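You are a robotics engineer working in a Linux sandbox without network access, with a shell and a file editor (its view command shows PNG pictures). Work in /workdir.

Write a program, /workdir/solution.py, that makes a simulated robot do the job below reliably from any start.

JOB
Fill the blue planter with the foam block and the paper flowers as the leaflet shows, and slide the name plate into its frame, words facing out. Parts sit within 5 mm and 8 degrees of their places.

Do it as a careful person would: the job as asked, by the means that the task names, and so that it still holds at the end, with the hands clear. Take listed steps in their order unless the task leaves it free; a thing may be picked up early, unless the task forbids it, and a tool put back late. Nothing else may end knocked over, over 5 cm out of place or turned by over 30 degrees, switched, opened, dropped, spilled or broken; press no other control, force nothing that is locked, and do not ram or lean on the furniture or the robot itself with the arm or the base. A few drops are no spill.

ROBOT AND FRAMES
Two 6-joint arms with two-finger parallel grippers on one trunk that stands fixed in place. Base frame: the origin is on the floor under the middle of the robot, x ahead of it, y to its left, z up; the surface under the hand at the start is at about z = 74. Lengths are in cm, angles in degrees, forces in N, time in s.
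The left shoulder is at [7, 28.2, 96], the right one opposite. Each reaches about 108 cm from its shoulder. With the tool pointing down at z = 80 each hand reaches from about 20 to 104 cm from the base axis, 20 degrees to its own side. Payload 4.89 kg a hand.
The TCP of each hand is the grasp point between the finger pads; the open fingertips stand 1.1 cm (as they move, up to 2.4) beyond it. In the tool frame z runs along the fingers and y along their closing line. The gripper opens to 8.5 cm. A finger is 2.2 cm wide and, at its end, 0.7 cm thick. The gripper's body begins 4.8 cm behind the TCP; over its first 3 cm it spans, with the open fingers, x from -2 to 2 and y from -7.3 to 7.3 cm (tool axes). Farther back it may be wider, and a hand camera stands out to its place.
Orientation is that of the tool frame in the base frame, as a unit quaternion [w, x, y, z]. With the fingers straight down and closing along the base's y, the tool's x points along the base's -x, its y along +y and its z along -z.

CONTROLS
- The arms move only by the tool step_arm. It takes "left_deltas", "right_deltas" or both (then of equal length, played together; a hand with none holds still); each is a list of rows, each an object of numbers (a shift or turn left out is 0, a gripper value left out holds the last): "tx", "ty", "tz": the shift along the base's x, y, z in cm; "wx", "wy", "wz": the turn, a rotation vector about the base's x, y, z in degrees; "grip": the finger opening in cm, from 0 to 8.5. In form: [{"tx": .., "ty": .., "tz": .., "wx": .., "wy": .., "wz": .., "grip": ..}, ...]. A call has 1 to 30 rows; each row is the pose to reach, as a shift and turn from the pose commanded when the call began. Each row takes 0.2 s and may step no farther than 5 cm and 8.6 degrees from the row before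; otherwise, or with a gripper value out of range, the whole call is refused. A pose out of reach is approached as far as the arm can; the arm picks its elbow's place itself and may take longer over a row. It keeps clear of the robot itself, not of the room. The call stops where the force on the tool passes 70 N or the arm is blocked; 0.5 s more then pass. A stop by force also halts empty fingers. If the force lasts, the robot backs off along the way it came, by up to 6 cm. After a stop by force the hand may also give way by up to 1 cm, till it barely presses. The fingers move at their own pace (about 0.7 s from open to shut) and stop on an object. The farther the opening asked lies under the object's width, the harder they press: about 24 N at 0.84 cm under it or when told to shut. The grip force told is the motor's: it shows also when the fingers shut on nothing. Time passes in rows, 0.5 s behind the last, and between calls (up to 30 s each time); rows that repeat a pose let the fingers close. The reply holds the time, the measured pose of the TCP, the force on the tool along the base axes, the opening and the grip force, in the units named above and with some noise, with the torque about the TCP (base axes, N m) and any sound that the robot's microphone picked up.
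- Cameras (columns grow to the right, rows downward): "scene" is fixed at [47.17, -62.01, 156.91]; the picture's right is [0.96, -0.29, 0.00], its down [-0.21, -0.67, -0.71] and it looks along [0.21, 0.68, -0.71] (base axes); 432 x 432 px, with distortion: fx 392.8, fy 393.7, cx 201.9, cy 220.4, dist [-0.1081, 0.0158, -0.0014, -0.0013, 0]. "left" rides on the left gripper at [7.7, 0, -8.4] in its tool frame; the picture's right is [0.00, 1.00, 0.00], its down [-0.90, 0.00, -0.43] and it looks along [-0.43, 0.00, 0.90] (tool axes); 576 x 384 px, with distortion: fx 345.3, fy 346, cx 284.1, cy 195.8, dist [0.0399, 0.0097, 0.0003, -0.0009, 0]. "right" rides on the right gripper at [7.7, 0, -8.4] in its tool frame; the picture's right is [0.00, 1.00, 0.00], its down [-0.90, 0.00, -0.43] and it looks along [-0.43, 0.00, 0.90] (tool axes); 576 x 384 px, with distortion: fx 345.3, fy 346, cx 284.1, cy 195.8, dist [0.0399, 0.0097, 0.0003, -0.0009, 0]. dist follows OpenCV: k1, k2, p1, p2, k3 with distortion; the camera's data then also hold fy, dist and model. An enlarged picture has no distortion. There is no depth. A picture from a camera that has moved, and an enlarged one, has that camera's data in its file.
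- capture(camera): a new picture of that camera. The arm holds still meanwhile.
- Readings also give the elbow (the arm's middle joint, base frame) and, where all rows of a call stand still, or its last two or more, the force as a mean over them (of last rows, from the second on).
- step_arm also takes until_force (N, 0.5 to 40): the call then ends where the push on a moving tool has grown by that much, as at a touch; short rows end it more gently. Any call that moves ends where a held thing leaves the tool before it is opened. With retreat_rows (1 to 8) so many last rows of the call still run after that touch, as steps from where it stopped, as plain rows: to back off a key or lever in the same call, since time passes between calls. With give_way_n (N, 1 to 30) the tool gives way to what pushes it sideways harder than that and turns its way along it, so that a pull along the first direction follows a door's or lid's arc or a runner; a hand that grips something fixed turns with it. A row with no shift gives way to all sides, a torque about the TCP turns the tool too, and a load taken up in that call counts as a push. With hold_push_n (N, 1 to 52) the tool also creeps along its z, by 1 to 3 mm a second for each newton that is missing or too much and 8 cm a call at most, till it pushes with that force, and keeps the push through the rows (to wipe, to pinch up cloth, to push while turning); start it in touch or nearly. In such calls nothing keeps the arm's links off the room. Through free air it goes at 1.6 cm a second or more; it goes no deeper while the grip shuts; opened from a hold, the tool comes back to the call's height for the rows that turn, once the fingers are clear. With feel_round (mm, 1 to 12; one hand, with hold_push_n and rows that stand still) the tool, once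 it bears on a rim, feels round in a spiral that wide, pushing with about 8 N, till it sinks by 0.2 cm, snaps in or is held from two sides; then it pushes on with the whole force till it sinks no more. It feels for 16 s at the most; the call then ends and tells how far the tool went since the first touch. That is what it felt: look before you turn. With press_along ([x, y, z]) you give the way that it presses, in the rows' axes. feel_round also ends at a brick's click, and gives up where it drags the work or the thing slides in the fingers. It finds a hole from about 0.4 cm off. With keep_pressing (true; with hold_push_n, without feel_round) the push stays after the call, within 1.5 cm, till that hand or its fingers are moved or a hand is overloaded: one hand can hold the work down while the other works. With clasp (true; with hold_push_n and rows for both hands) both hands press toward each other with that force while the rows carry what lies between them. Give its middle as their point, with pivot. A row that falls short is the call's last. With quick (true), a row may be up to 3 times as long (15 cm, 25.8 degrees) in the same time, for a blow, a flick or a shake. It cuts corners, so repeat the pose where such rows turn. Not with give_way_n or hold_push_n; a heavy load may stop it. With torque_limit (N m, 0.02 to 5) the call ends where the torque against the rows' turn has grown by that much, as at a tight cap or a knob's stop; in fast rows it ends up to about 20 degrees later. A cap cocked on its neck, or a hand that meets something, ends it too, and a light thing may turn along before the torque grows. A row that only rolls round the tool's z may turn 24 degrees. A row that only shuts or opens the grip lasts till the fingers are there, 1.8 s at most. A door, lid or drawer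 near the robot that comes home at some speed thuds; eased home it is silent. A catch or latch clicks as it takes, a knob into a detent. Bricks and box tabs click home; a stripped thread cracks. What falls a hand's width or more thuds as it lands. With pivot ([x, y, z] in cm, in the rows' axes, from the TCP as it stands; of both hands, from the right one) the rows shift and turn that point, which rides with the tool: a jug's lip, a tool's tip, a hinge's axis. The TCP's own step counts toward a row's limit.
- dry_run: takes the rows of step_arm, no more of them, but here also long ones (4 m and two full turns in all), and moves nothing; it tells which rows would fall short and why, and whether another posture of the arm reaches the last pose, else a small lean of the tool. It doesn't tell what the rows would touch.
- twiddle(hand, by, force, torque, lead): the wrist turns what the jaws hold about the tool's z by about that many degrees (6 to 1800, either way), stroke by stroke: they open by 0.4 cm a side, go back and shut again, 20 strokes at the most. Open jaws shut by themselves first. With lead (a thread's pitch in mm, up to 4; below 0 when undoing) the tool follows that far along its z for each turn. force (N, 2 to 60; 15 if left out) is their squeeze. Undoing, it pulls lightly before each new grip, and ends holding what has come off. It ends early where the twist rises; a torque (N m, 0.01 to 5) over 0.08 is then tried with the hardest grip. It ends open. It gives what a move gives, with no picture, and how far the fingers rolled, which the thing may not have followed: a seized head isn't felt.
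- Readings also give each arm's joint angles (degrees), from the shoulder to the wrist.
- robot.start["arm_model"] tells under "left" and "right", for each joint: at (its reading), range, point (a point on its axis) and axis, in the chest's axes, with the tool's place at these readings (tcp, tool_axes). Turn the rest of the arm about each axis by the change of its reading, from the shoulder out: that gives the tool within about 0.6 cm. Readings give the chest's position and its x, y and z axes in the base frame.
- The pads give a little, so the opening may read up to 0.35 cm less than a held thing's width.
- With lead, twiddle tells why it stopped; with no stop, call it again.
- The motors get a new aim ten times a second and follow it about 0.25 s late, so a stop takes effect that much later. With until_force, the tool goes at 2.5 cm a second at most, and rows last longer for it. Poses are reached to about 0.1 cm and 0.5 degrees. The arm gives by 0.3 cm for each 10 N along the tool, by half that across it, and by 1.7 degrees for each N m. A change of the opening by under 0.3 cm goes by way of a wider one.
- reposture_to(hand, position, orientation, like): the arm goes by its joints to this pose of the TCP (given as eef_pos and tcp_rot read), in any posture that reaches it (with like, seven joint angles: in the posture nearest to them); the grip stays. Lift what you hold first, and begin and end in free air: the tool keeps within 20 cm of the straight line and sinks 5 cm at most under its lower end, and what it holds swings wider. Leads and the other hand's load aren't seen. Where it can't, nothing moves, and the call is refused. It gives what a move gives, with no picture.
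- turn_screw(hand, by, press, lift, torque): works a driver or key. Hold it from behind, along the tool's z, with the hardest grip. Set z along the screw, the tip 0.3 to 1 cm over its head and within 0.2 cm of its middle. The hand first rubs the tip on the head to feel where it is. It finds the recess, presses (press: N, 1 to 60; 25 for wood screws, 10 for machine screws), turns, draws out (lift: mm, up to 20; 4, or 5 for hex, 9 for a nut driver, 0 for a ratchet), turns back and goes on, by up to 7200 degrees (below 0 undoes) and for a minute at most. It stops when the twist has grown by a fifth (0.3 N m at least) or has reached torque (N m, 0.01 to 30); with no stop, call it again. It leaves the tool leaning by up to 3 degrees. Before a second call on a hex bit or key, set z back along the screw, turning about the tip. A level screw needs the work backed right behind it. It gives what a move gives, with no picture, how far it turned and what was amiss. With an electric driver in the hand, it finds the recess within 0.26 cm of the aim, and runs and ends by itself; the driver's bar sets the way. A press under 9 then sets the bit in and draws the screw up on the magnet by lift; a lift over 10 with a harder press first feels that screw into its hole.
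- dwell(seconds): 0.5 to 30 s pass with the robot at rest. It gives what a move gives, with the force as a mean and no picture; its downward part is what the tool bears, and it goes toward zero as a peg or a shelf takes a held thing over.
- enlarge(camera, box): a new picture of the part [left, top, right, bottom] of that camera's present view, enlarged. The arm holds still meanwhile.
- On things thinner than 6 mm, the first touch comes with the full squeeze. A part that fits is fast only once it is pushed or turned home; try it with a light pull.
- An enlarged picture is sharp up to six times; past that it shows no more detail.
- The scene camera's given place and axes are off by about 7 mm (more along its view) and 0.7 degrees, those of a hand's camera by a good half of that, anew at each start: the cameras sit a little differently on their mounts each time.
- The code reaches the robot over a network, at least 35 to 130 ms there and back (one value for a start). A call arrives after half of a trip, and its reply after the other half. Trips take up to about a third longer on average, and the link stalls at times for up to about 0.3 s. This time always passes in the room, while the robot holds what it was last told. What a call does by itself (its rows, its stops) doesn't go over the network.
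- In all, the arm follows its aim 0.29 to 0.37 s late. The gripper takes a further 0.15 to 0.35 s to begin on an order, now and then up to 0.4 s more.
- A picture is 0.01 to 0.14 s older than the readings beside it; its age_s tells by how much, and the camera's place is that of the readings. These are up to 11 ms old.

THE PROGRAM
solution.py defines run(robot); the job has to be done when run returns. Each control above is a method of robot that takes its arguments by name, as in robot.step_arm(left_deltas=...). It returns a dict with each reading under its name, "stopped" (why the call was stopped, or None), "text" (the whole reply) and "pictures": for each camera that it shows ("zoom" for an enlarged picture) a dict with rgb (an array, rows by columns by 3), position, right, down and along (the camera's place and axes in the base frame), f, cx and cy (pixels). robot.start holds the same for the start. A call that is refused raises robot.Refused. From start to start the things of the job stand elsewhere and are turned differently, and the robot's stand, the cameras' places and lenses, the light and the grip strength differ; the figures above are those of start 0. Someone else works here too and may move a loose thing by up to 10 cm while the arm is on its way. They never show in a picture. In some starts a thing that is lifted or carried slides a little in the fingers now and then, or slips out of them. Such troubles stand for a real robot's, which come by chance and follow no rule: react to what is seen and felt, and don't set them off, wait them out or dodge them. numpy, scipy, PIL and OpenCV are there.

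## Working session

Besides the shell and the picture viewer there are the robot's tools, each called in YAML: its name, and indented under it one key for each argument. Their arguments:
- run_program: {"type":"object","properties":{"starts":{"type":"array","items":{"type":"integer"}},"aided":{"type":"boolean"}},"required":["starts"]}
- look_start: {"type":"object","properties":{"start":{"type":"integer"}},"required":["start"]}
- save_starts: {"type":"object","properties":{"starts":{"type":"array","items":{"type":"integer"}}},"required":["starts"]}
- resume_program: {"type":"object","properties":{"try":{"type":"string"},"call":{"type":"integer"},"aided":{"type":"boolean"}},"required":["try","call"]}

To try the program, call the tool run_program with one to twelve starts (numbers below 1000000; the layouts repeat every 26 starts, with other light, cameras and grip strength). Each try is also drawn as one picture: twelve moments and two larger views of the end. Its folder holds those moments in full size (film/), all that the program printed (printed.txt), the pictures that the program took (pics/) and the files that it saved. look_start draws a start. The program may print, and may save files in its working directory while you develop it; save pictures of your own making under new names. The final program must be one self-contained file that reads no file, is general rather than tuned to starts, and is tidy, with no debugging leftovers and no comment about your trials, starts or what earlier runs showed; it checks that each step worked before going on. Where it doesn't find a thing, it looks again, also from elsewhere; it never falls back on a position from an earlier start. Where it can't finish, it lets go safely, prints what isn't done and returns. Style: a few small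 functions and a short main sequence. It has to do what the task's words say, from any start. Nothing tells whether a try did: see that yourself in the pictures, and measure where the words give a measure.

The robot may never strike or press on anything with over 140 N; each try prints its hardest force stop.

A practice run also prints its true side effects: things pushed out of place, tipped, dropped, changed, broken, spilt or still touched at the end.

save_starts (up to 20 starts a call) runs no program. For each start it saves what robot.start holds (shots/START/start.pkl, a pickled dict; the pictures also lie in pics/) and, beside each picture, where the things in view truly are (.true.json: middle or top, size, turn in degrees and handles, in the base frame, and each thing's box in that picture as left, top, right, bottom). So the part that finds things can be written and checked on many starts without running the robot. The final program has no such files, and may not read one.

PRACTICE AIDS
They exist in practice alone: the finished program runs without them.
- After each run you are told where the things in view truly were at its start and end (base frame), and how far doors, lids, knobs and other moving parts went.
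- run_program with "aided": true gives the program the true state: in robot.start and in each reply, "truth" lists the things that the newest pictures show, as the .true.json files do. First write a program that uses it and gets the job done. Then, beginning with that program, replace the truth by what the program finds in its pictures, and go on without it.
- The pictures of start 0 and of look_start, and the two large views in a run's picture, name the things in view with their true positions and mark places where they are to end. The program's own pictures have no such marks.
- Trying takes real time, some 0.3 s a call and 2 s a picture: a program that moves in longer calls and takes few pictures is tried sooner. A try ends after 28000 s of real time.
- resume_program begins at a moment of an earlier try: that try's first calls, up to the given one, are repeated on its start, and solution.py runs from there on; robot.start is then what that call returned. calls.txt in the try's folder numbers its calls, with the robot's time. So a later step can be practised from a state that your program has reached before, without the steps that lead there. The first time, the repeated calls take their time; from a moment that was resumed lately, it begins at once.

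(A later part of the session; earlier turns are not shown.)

```bash
cd /workdir && sed -n 108,195p dev/src/90_steps.py; cat runs/021_start206/printed.txt | head -30; sed -n 80,200p runs/021_start206/calls.txt | cut -c1-140; cat dev/util.py dev/mont.py dev/show.py
```

```text
def clear_away(rig, test):
    """Lays aside the flowers that the test holds for, and tells whether none of them is left."""
    for _ in PLAN:
        flowers = [flower for flower in rig.scene.loose if test(rig, flower)]
        if not (flowers and lay_aside(rig, flowers)):
            break
    return not flowers


def turn_planter(rig):
    """Turns the planter round, so that its front can be reached."""
    planter = rig.scene.planter
    move = plan_box(rig, planter, planter.pose @ spin(Z, 180), 2.2)
    pick_up(rig, move, ON_TABLE)
    set_down(rig, move)


def lower_in(rig, hand, box, fitting):
    """Leads the held box into the planter; the other hand first looks at how it is held."""
    planter, stops = rig.scene.planter, fitting.stops(box)
    for side, height in fitting.view + np.array([(0, 0), (15, 10), (-15, 0), (30, 0), (0, 20)]):
        bring(rig, hand, planter.pose @ shift(fitting.waiting) @ fitting.home)
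        marks, rim = carry(box.pose, fitting.marks), carry(planter.pose, RIM)
        watcher = rig.face(np.vstack([marks, rim[::2]]), beside(-axis(planter.pose, 1), side, height), 30,
                           [planter], clear_of=planter.pose @ stops[-1] @ rig.hold(hand))
        from_above = rig.picture(hand)
        if (follow_planter(rig, planter, [rig.picture(watcher, rim), from_above])
                and measure(box, [rig.picture(watcher, marks), from_above], BETWEEN_PADS)):
            rig.slide(hand, planter.pose @ shift(2 * Z) @ stops[0] @ rig.hold(hand))
            rig.slide(hand, planter.pose @ stops[0] @ rig.hold(hand), 0.5)
            if ease_through(rig, hand, planter.pose @ stops[1:], 6, 0.8):
                return
    raise Trouble(f"the {box} does not go in")


def fit_box(rig, box, fitting):
    """Puts the plate or the foam into the planter, and checks that it sits there."""
    planter, is_foam = rig.scene.planter, box is rig.scene.foam
    move = plan_box(rig, box, planter.pose @ fitting.stops(box)[-1], 1.3)
    pick_up(rig, move, ON_TABLE if is_foam else None)
    lower_in(rig, move.hand, box, fitting)
    let_go(rig, move.hand, move.opening)
    box.pose = planter.pose @ fitting.home
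    pictures = [rig.picture(OTHER[move.hand], carry(planter.pose, RIM)), rig.picture(move.hand)]
    follow_planter(rig, planter, pictures)
    ways = beside(-axis(planter.pose, 1), *fitting.view)
    pictures.append(rig.look(carry(box.pose, fitting.marks), ways, without=[box]))
    if not (measure(box, pictures, LOOSE if is_foam else BETWEEN_PADS) and box in rig.scene.contents()):
        raise Trouble(f"the {box} is not seen to sit in its place")


def fit_plate(rig):
    scene = rig.scene
    near_side = either_way(scene.plate.pose, lambda pose: axis(pose, 1)[0])
    places = (near_side, UPRIGHT), (near_side @ spin(Z, 180), UPRIGHT), (scene.planter.pose @ PLATE_HOME, BETWEEN_PADS)
    if not any(see_plate(rig, *place) for place in places):
        raise Trouble("the name plate is not to be seen")
    if not scene.plate_is_home():
        fit_box(rig, scene.plate, PLATE_FITTING)


def planting_lift(holds, opening):
    """How far over the bottom of its hole a flower is let go, so that the fingers stay off the foam."""
    lowest = carry(holds, gripper_balls(opening)[:13, :3])[..., 2].min(-1)
    return np.maximum(HOLE_DEPTH + 0.5 - lowest, 0.3)


def plan_planting(rig, flower, index):
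    sides = np.arange(-120, 121, 10)
    for spare in (1.4, 0.7):
        grasps = flower_grasps(flower, FOR_PLANTING, spare)
        lifts = planting_lift(grasps.poses, grasps.opening)
        if flower.species is TULIP:     # it sags in the fingers, so that the hand comes to lie flatter
            grasps.costs += 0.7 * (angle(axis(grasps.poses, 2), -Z) > 62)
        grasps.costs[lifts > HOLE_DEPTH - 0.5] = np.inf
        goals = rig.scene.home(index) @ spin(Z, sides)[:, None] @ shift(np.outer(lifts, Z))
        if move := plan_flower(rig, flower, grasps, goals, 0.03 * abs(sides)):
            return move


def stick_in(rig, move, home):
    """Leads the held flower down toward this pose at the bottom of a hole, and tells whether it went in."""
    hand, hold = move.hand, rig.hold(move.hand)
    lift = planting_lift(hold, move.opening)
    end, above = (home @ shift(height * Z) for height in (lift, HOLE_DEPTH + 0.6))
    room = rig.room(hand, end[None] @ hold, move.opening, rig.obstacles(), rig.balls(OTHER[hand]),
Looking again, because the plate slipped out of the fingers.
Looking again, because the name plate is not to be seen.
Looking again, because the name plate is not to be seen.
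Looking again, because the name plate is not to be seen.
Looking again, because the name plate is not to be seen.
Looking again, because the name plate is not to be seen.
Looking again, because the name plate is not to be seen.
Looking again, because the name plate is not to be seen.
Looking again, because the name plate is not to be seen.
Looking again, because the name plate is not to be seen.
Looking again, because the name plate is not to be seen.
Looking again, because the name plate is not to be seen.
Looking again, because the name plate is not to be seen.
Looking again, because the name plate is not to be seen.
Looking again, because the name plate is not to be seen.
Looking again, because the name plate is not to be seen.
Looking again, because the name plate is not to be seen.
Looking again, because the name plate is not to be seen.
Looking again, because the name plate is not to be seen.
Looking again, because the name plate is not to be seen.
Not done: name plate, foam block, red tulip, yellow tulip, purple tulip, orange tulip, white daisy, pink daisy, white daisy.
80 267.7 s step_arm
81 272.2 s step_arm
82 273.3 s step_arm
83 277.0 s step_arm
84 279.1 s step_arm
85 280.8 s step_arm
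86 283.8 s step_arm
87 288.4 s step_arm
88 291.3 s step_arm
89 291.3 s capture
90 295.0 s step_arm
91 295.1 s capture
92 300.2 s step_arm
93 300.2 s capture
94 303.2 s step_arm
95 303.2 s capture
96 308.4 s step_arm
97 313.5 s step_arm
98 313.5 s capture
99 319.2 s step_arm
100 324.7 s step_arm
101 324.8 s capture
102 329.1 s step_arm
103 329.2 s capture
104 333.1 s step_arm
105 333.1 s capture
106 338.9 s step_arm
107 340.9 s step_arm
108 343.4 s step_arm
109 343.5 s capture
110 347.2 s step_arm
111 347.3 s capture
112 352.4 s step_arm
113 352.4 s capture
114 355.3 s step_arm
115 355.4 s capture
116 360.5 s step_arm
117 365.6 s step_arm
118 365.6 s capture
119 371.4 s step_arm
120 376.9 s step_arm
121 376.9 s capture
122 381.2 s step_arm
123 381.3 s capture
124 385.2 s step_arm
125 385.2 s capture
126 406.1 s step_arm
127 410.4 s step_arm
128 410.4 s enlarge
129 416.1 s step_arm
130 416.1 s enlarge
131 421.4 s step_arm
132 421.6 s enlarge
133 425.8 s step_arm
134 425.8 s enlarge
135 432.2 s step_arm
136 432.3 s enlarge
137 438.2 s step_arm
138 438.3 s enlarge
139 443.7 s step_arm
140 447.6 s step_arm
141 452.5 s step_arm
142 457.4 s step_arm
143 460.7 s step_arm
144 460.8 s capture
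145 464.5 s step_arm
146 464.5 s capture
147 469.6 s step_arm
148 469.7 s capture
149 472.6 s step_arm
150 472.7 s capture
151 477.8 s step_arm
152 482.9 s step_arm
153 482.9 s capture
154 488.7 s step_arm
155 494.1 s step_arm
156 494.2 s capture
157 498.5 s step_arm
158 498.6 s capture
159 502.5 s step_arm
160 502.5 s capture
161 508.2 s step_arm
162 510.6 s step_arm
163 510.6 s capture
164 514.3 s step_arm
165 514.4 s capture
166 519.5 s step_arm
167 519.5 s capture
168 522.4 s step_arm
169 522.5 s capture
170 527.6 s step_arm
171 532.7 s step_arm
172 532.8 s capture
173 538.5 s step_arm
174 544.0 s step_arm
175 544.0 s capture
176 548.3 s step_arm
177 548.6 s capture
178 552.5 s step_arm
179 552.5 s capture
180 572.1 s step_arm
181 576.3 s step_arm
182 576.4 s enlarge
183 583.2 s step_arm
184 583.3 s enlarge
185 588.6 s step_arm
186 588.7 s enlarge
187 592.6 s step_arm
188 592.7 s enlarge
189 600.6 s step_arm
190 600.6 s enlarge
191 606.5 s step_arm
192 606.5 s enlarge
193 611.7 s step_arm
194 615.5 s step_arm
195 620.5 s step_arm
196 625.2 s step_arm
197 628.3 s step_arm
198 628.3 s capture
199 632.0 s step_arm
200 632.1 s capture
import json,glob,cv2,numpy as np,pickle,re,os
np.set_printoptions(precision=2,suppress=True,linewidth=170)
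def pic(f):
    p=json.load(open(f[:-4]+'.json')); p={k:(np.array(v) if isinstance(v,list) else v) for k,v in p.items()}
    p['rgb']=np.ascontiguousarray(cv2.imread(f)[...,::-1]); return p
def truth(i):
    th={}
    for c in ['scene','left','right']:
        for t in json.load(open(f'/workdir/shots/{i%26}/pics/000_{c}.true.json'))['things']: th[(t['name'],tuple(t['centre']))]=t
    return list(th.values())
def tax(t):
    a,b=np.radians([t['yaw']-90,t['tilt']]); return np.array([np.cos(a)*np.sin(b),np.sin(a)*np.sin(b),np.cos(b)])
def rawproj(p,P):
    R=np.array([p['right'],p['down'],p['along']]); c=(np.atleast_2d(P)-p['position'])@R.T
    K=np.array([[p['f'],0,p['cx']],[0,p.get('fy',p['f']),p['cy']],[0,0,1.]])
    return cv2.projectPoints(c,np.zeros(3),np.zeros(3),K,np.array(p.get('dist',np.zeros(5)),float))[0][:,0]-.4
STARTS=[0,1,2,5,6,9,10,12,13,14,17,19]
import sys,cv2,pickle,numpy as np
def mont(ims,cols,out='tmp/a.png',w=None):
    h=max(i.shape[0] for i in ims); ww=max(i.shape[1] for i in ims)
    ims=[cv2.copyMakeBorder(i,0,h-i.shape[0],0,ww-i.shape[1],cv2.BORDER_CONSTANT) for i in ims]
    while len(ims)%cols: ims.append(ims[0]*0)
    m=np.vstack([np.hstack(ims[i:i+cols]) for i in range(0,len(ims),cols)])
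    if w: m=cv2.resize(m,(w,int(m.shape[0]*w/m.shape[1])),interpolation=cv2.INTER_AREA if w<m.shape[1] else cv2.INTER_CUBIC)
    cv2.imwrite(out,m)
def load(f):
    if f.endswith('pkl'): return np.ascontiguousarray(pickle.load(open(f,'rb'))['pic']['rgb'][...,::-1])
    return cv2.imread(f)
if __name__=='__main__':
    cols=int(sys.argv[1]); w=int(sys.argv[2]); ims=[]
    for f in sys.argv[3:]:
        im=load(f); cv2.putText(im,f.split('/')[-1][:-4],(4,16),0,.55,(0,0,255),1); ims.append(im)
    mont(ims,cols,w=w or None)
import sys; exec(open('/workdir/dev/off.py').read())
run=sys.argv[1]; C=recorded(run); fs=[]
for a in sys.argv[4:]:
    lo,hi=(list(map(int,a.split('-')))*2)[:2] if '-' not in a else map(int,a.split('-'))
    for i in range(lo,hi+1):
        for p in C[i-1][2]['pictures'].values():
            im=cv2.imread(p['file']); im=cv2.resize(im,(576,384),interpolation=cv2.INTER_AREA); cv2.putText(im,f"{i} {C[i-1][1]['camera']}",(4,16),0,.55,(0,0,255),2); fs.append(im)
mont(fs,int(sys.argv[2]),w=int(sys.argv[3]))
```

```bash
cd /workdir && for r in runs/01[3-9]_* runs/02*; do if grep -q -i "plate slipped" $r/printed.txt 2>/dev/null; then echo $r $(grep -i -c "slipped" $r/printed.txt); fi; done; echo; for r in runs/01[3-9]_* runs/02*; do grep -H -i "slipped" $r/printed.txt | head -2; done; ls runs | wc -l; nproc
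```

```text
runs/015_start66 1
runs/021_start198 1
runs/021_start206 1

runs/013_start0/printed.txt:the yellow tulip slipped out of the fingers
runs/014_start29/printed.txt:Looking again, because the purple tulip slipped out of the fingers.
runs/014_start29/printed.txt:Looking again, because the purple tulip slipped out of the fingers.
runs/015_start66/printed.txt:Looking again, because the plate slipped out of the fingers.
runs/015_start69/printed.txt:Looking again, because the purple tulip slipped out of the fingers.
runs/015_start75/printed.txt:Looking again, because the red tulip slipped out of the fingers.
runs/015_start75/printed.txt:Looking again, because the red tulip slipped out of the fingers.
runs/016_start103/printed.txt:Looking again, because the white daisy slipped out of the fingers.
runs/017_start116/printed.txt:Looking again, because the purple tulip slipped out of the fingers.
runs/017_start116/printed.txt:Looking again, because the purple tulip slipped out of the fingers.
runs/018_start136/printed.txt:Looking again, because the yellow tulip slipped out of the fingers.
runs/018_start147/printed.txt:Looking again, because the pink daisy slipped out of the fingers.
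runs/018_start147/printed.txt:Looking again, because the pink daisy slipped out of the fingers.
runs/018_start149/printed.txt:Looking again, because the orange tulip slipped out of the fingers.
runs/018_start149/printed.txt:Looking again, because the pink daisy slipped out of the fingers.
runs/018_start150/printed.txt:Looking again, because the purple tulip slipped out of the fingers.
runs/018_start150/printed.txt:Looking again, because the pink daisy slipped out of the fingers.
runs/018_start154/printed.txt:Looking again, because the white daisy slipped out of the fingers.
runs/019_start159/printed.txt:Looking again, because the orange tulip slipped out of the fingers.
runs/019_start159/printed.txt:Looking again, because the purple tulip slipped out of the fingers.
runs/019_start161/printed.txt:Looking again, because the yellow tulip slipped out of the fingers.
runs/019_start173/printed.txt:Looking again, because the yellow tulip slipped out of the fingers.
runs/019_start173/printed.txt:Looking again, because the orange tulip slipped out of the fingers.
runs/019_start174/printed.txt:Looking again, because the purple tulip slipped out of the fingers.
runs/019_start174/printed.txt:Looking again, because the purple tulip slipped out of the fingers.
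runs/019_start179/printed.txt:Looking again, because the yellow tulip slipped out of the fingers.
runs/019_start179/printed.txt:Looking again, because the yellow tulip slipped out of the fingers.
runs/020_start149/printed.txt:Looking again, because the pink daisy slipped out of the fingers.
runs/020_start149/printed.txt:Looking again, because the pink daisy slipped out of the fingers.
runs/021_start198/printed.txt:Looking again, because the plate slipped out of the fingers.
runs/021_start203/printed.txt:Looking again, because the purple tulip slipped out of the fingers.
runs/021_start206/printed.txt:Looking again, because the plate slipped out of the fingers.
99
2
```

```bash
cd /workdir && ls runs/021_start206/pics/*.png | sed 's/.*\///' | sort -n | sed -n 20,70p | tr '\n' ' '; sed -n 60,84p runs/021_start206/calls.txt; F=$(ls runs/021_start206/pics/*.png | sed 's/.*\///' | sort -n | sed -n '26,27p;36,49p' | sed 's/^/runs\/021_start206\/pics\//'); python3 dev/mont.py 4 1900 $F
```

```text
060_right.png 062_right.png 066_right.png 071_left.png 074_left.png 078_left.png 082_zoom.png 098_zoom.png 103_zoom.png 117_left.png 119_left.png 122_left.png 124_left.png 127_left.png 131_left.png 133_left.png 135_left.png 140_right.png 142_right.png 144_right.png 146_right.png 150_right.png 153_right.png 156_right.png 158_right.png 162_zoom.png 164_zoom.png 166_zoom.png 168_zoom.png 171_zoom.png 173_zoom.png 180_left.png 182_left.png 184_left.png 186_left.png 190_left.png 193_left.png 195_left.png 197_left.png 201_right.png 203_right.png 205_right.png 207_right.png 210_right.png 214_right.png 216_right.png 218_right.png 222_zoom.png 224_zoom.png 226_zoom.png 228_zoom.png 60 200.8 s enlarge
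61 202.0 s step_arm
62 205.7 s step_arm
63 207.8 s step_arm
64 209.5 s step_arm
65 213.2 s step_arm
66 218.7 s step_arm
67 224.2 s step_arm
68 228.1 s step_arm
69 230.2 s step_arm
70 231.5 s step_arm
71 235.2 s step_arm
72 241.4 s step_arm
73 241.5 s enlarge
74 247.1 s step_arm
75 252.4 s step_arm
76 254.3 s step_arm
77 254.3 s enlarge
78 260.9 s step_arm
79 265.6 s step_arm
80 267.7 s step_arm
81 272.2 s step_arm
82 273.3 s step_arm
83 277.0 s step_arm
84 279.1 s step_arm
```

View /workdir/tmp/a.png

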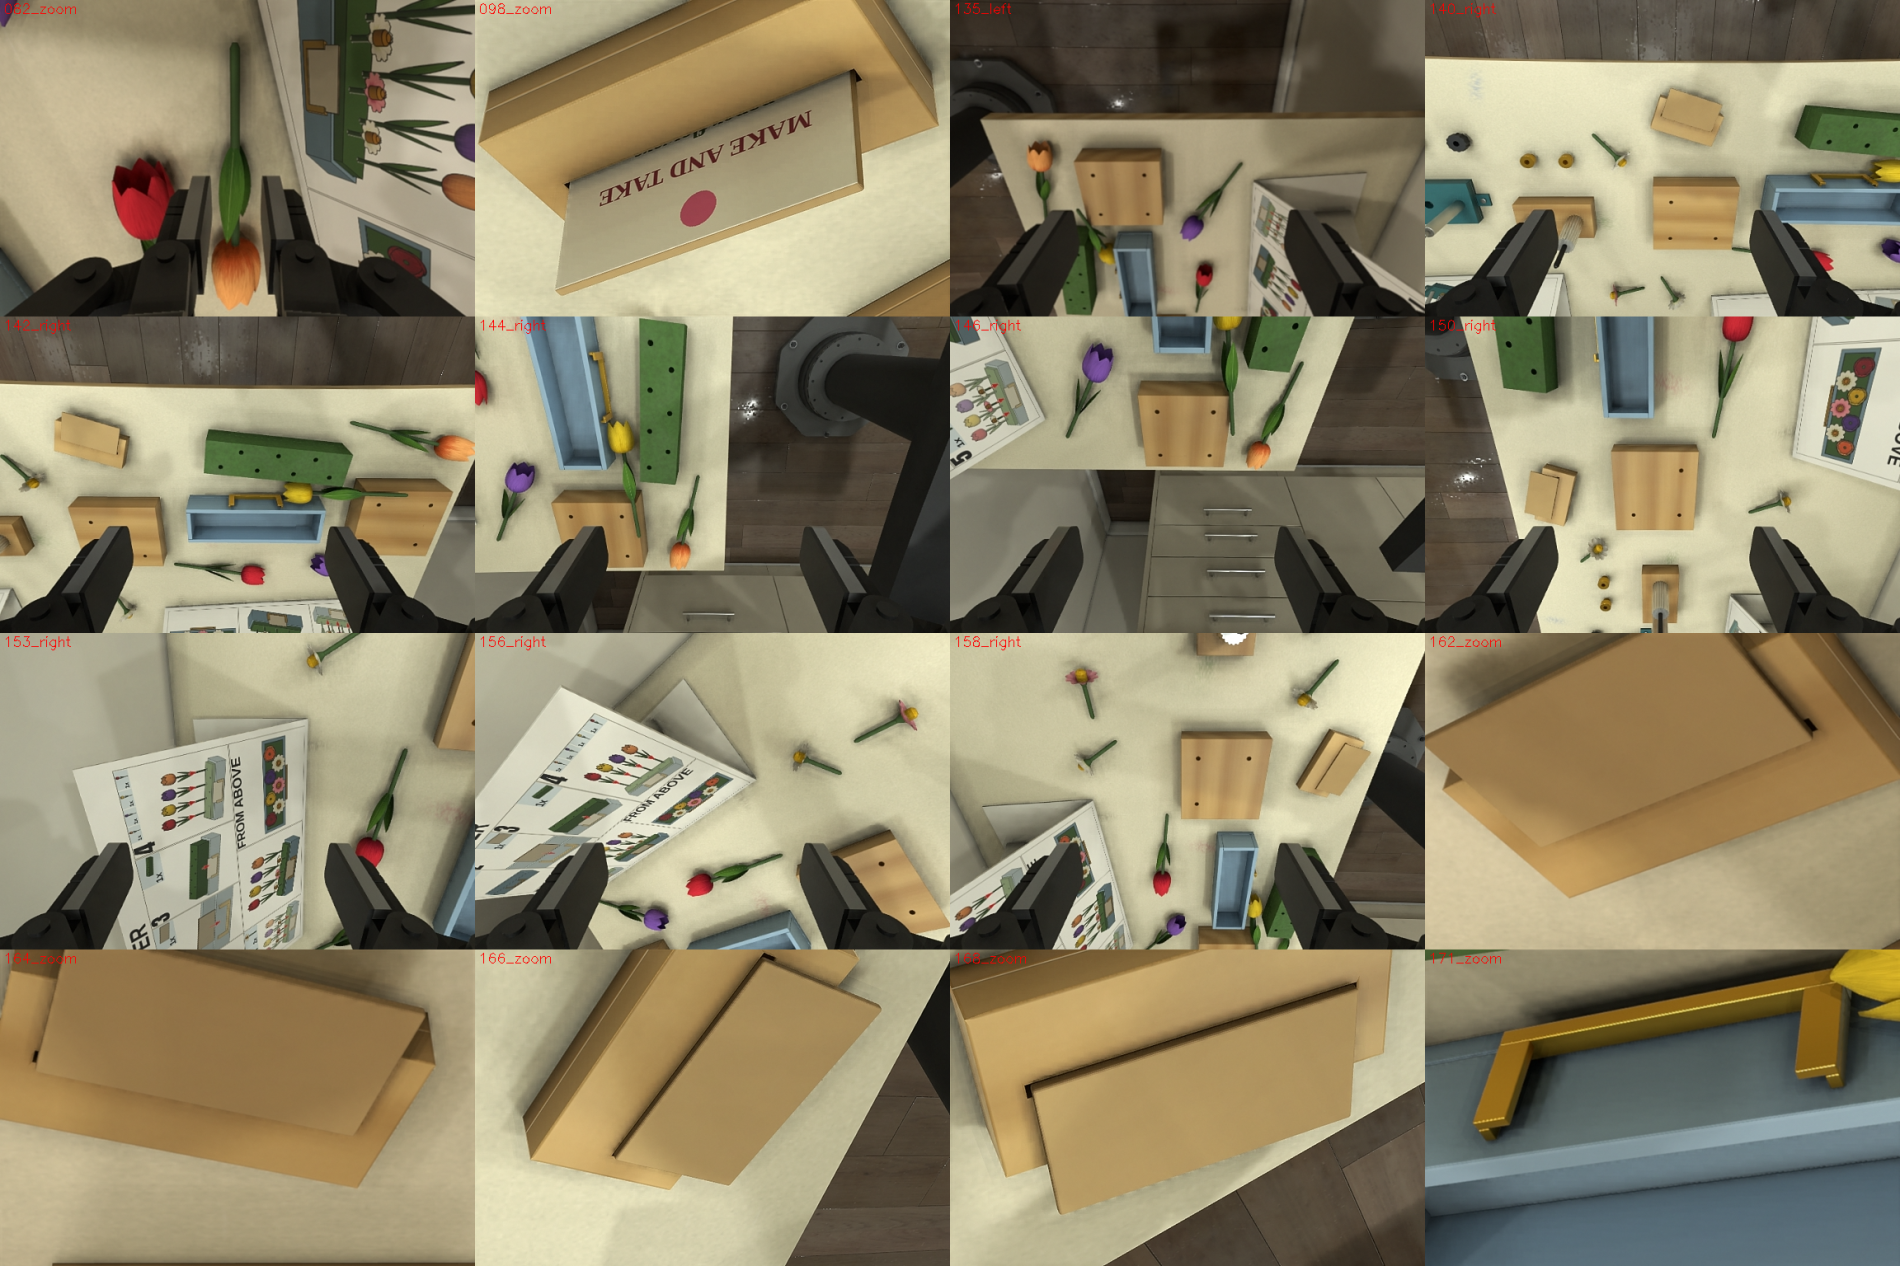

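```bash
cd /workdir && for r in runs/021_*; do cmp -s $r/solution.py solution.py && s=same || s=DIFFERENT; echo "== $r ($s)"; uniq -c $r/printed.txt | cut -c1-150; done
```

```text
== runs/021_start183 (same)
      1 The planter is filled.
== runs/021_start186 (same)
      1 The planter is filled.
== runs/021_start188 (same)
      1 Looking again, because the fingers did not get the planter.
      1 The planter is filled.
== runs/021_start189 (same)
      1 The planter is filled.
== runs/021_start190 (same)
      1 The planter is filled.
== runs/021_start192 (same)
      1 The planter is filled.
== runs/021_start193 (same)
      1 The planter is filled.
== runs/021_start197 (same)
      1 The planter is filled.
== runs/021_start198 (same)
      1 Looking again, because the plate slipped out of the fingers.
      1 The planter is filled.
== runs/021_start203 (same)
      1 Looking again, because the purple tulip slipped out of the fingers.
      1 The planter is filled.
== runs/021_start204 (same)
      1 The planter is filled.
== runs/021_start206 (same)
      1 Looking again, because the plate slipped out of the fingers.
     19 Looking again, because the name plate is not to be seen.
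      1 Not done: name plate, foam block, red tulip, yellow tulip, purple tulip, orange tulip, white daisy, pink daisy, white daisy.
```

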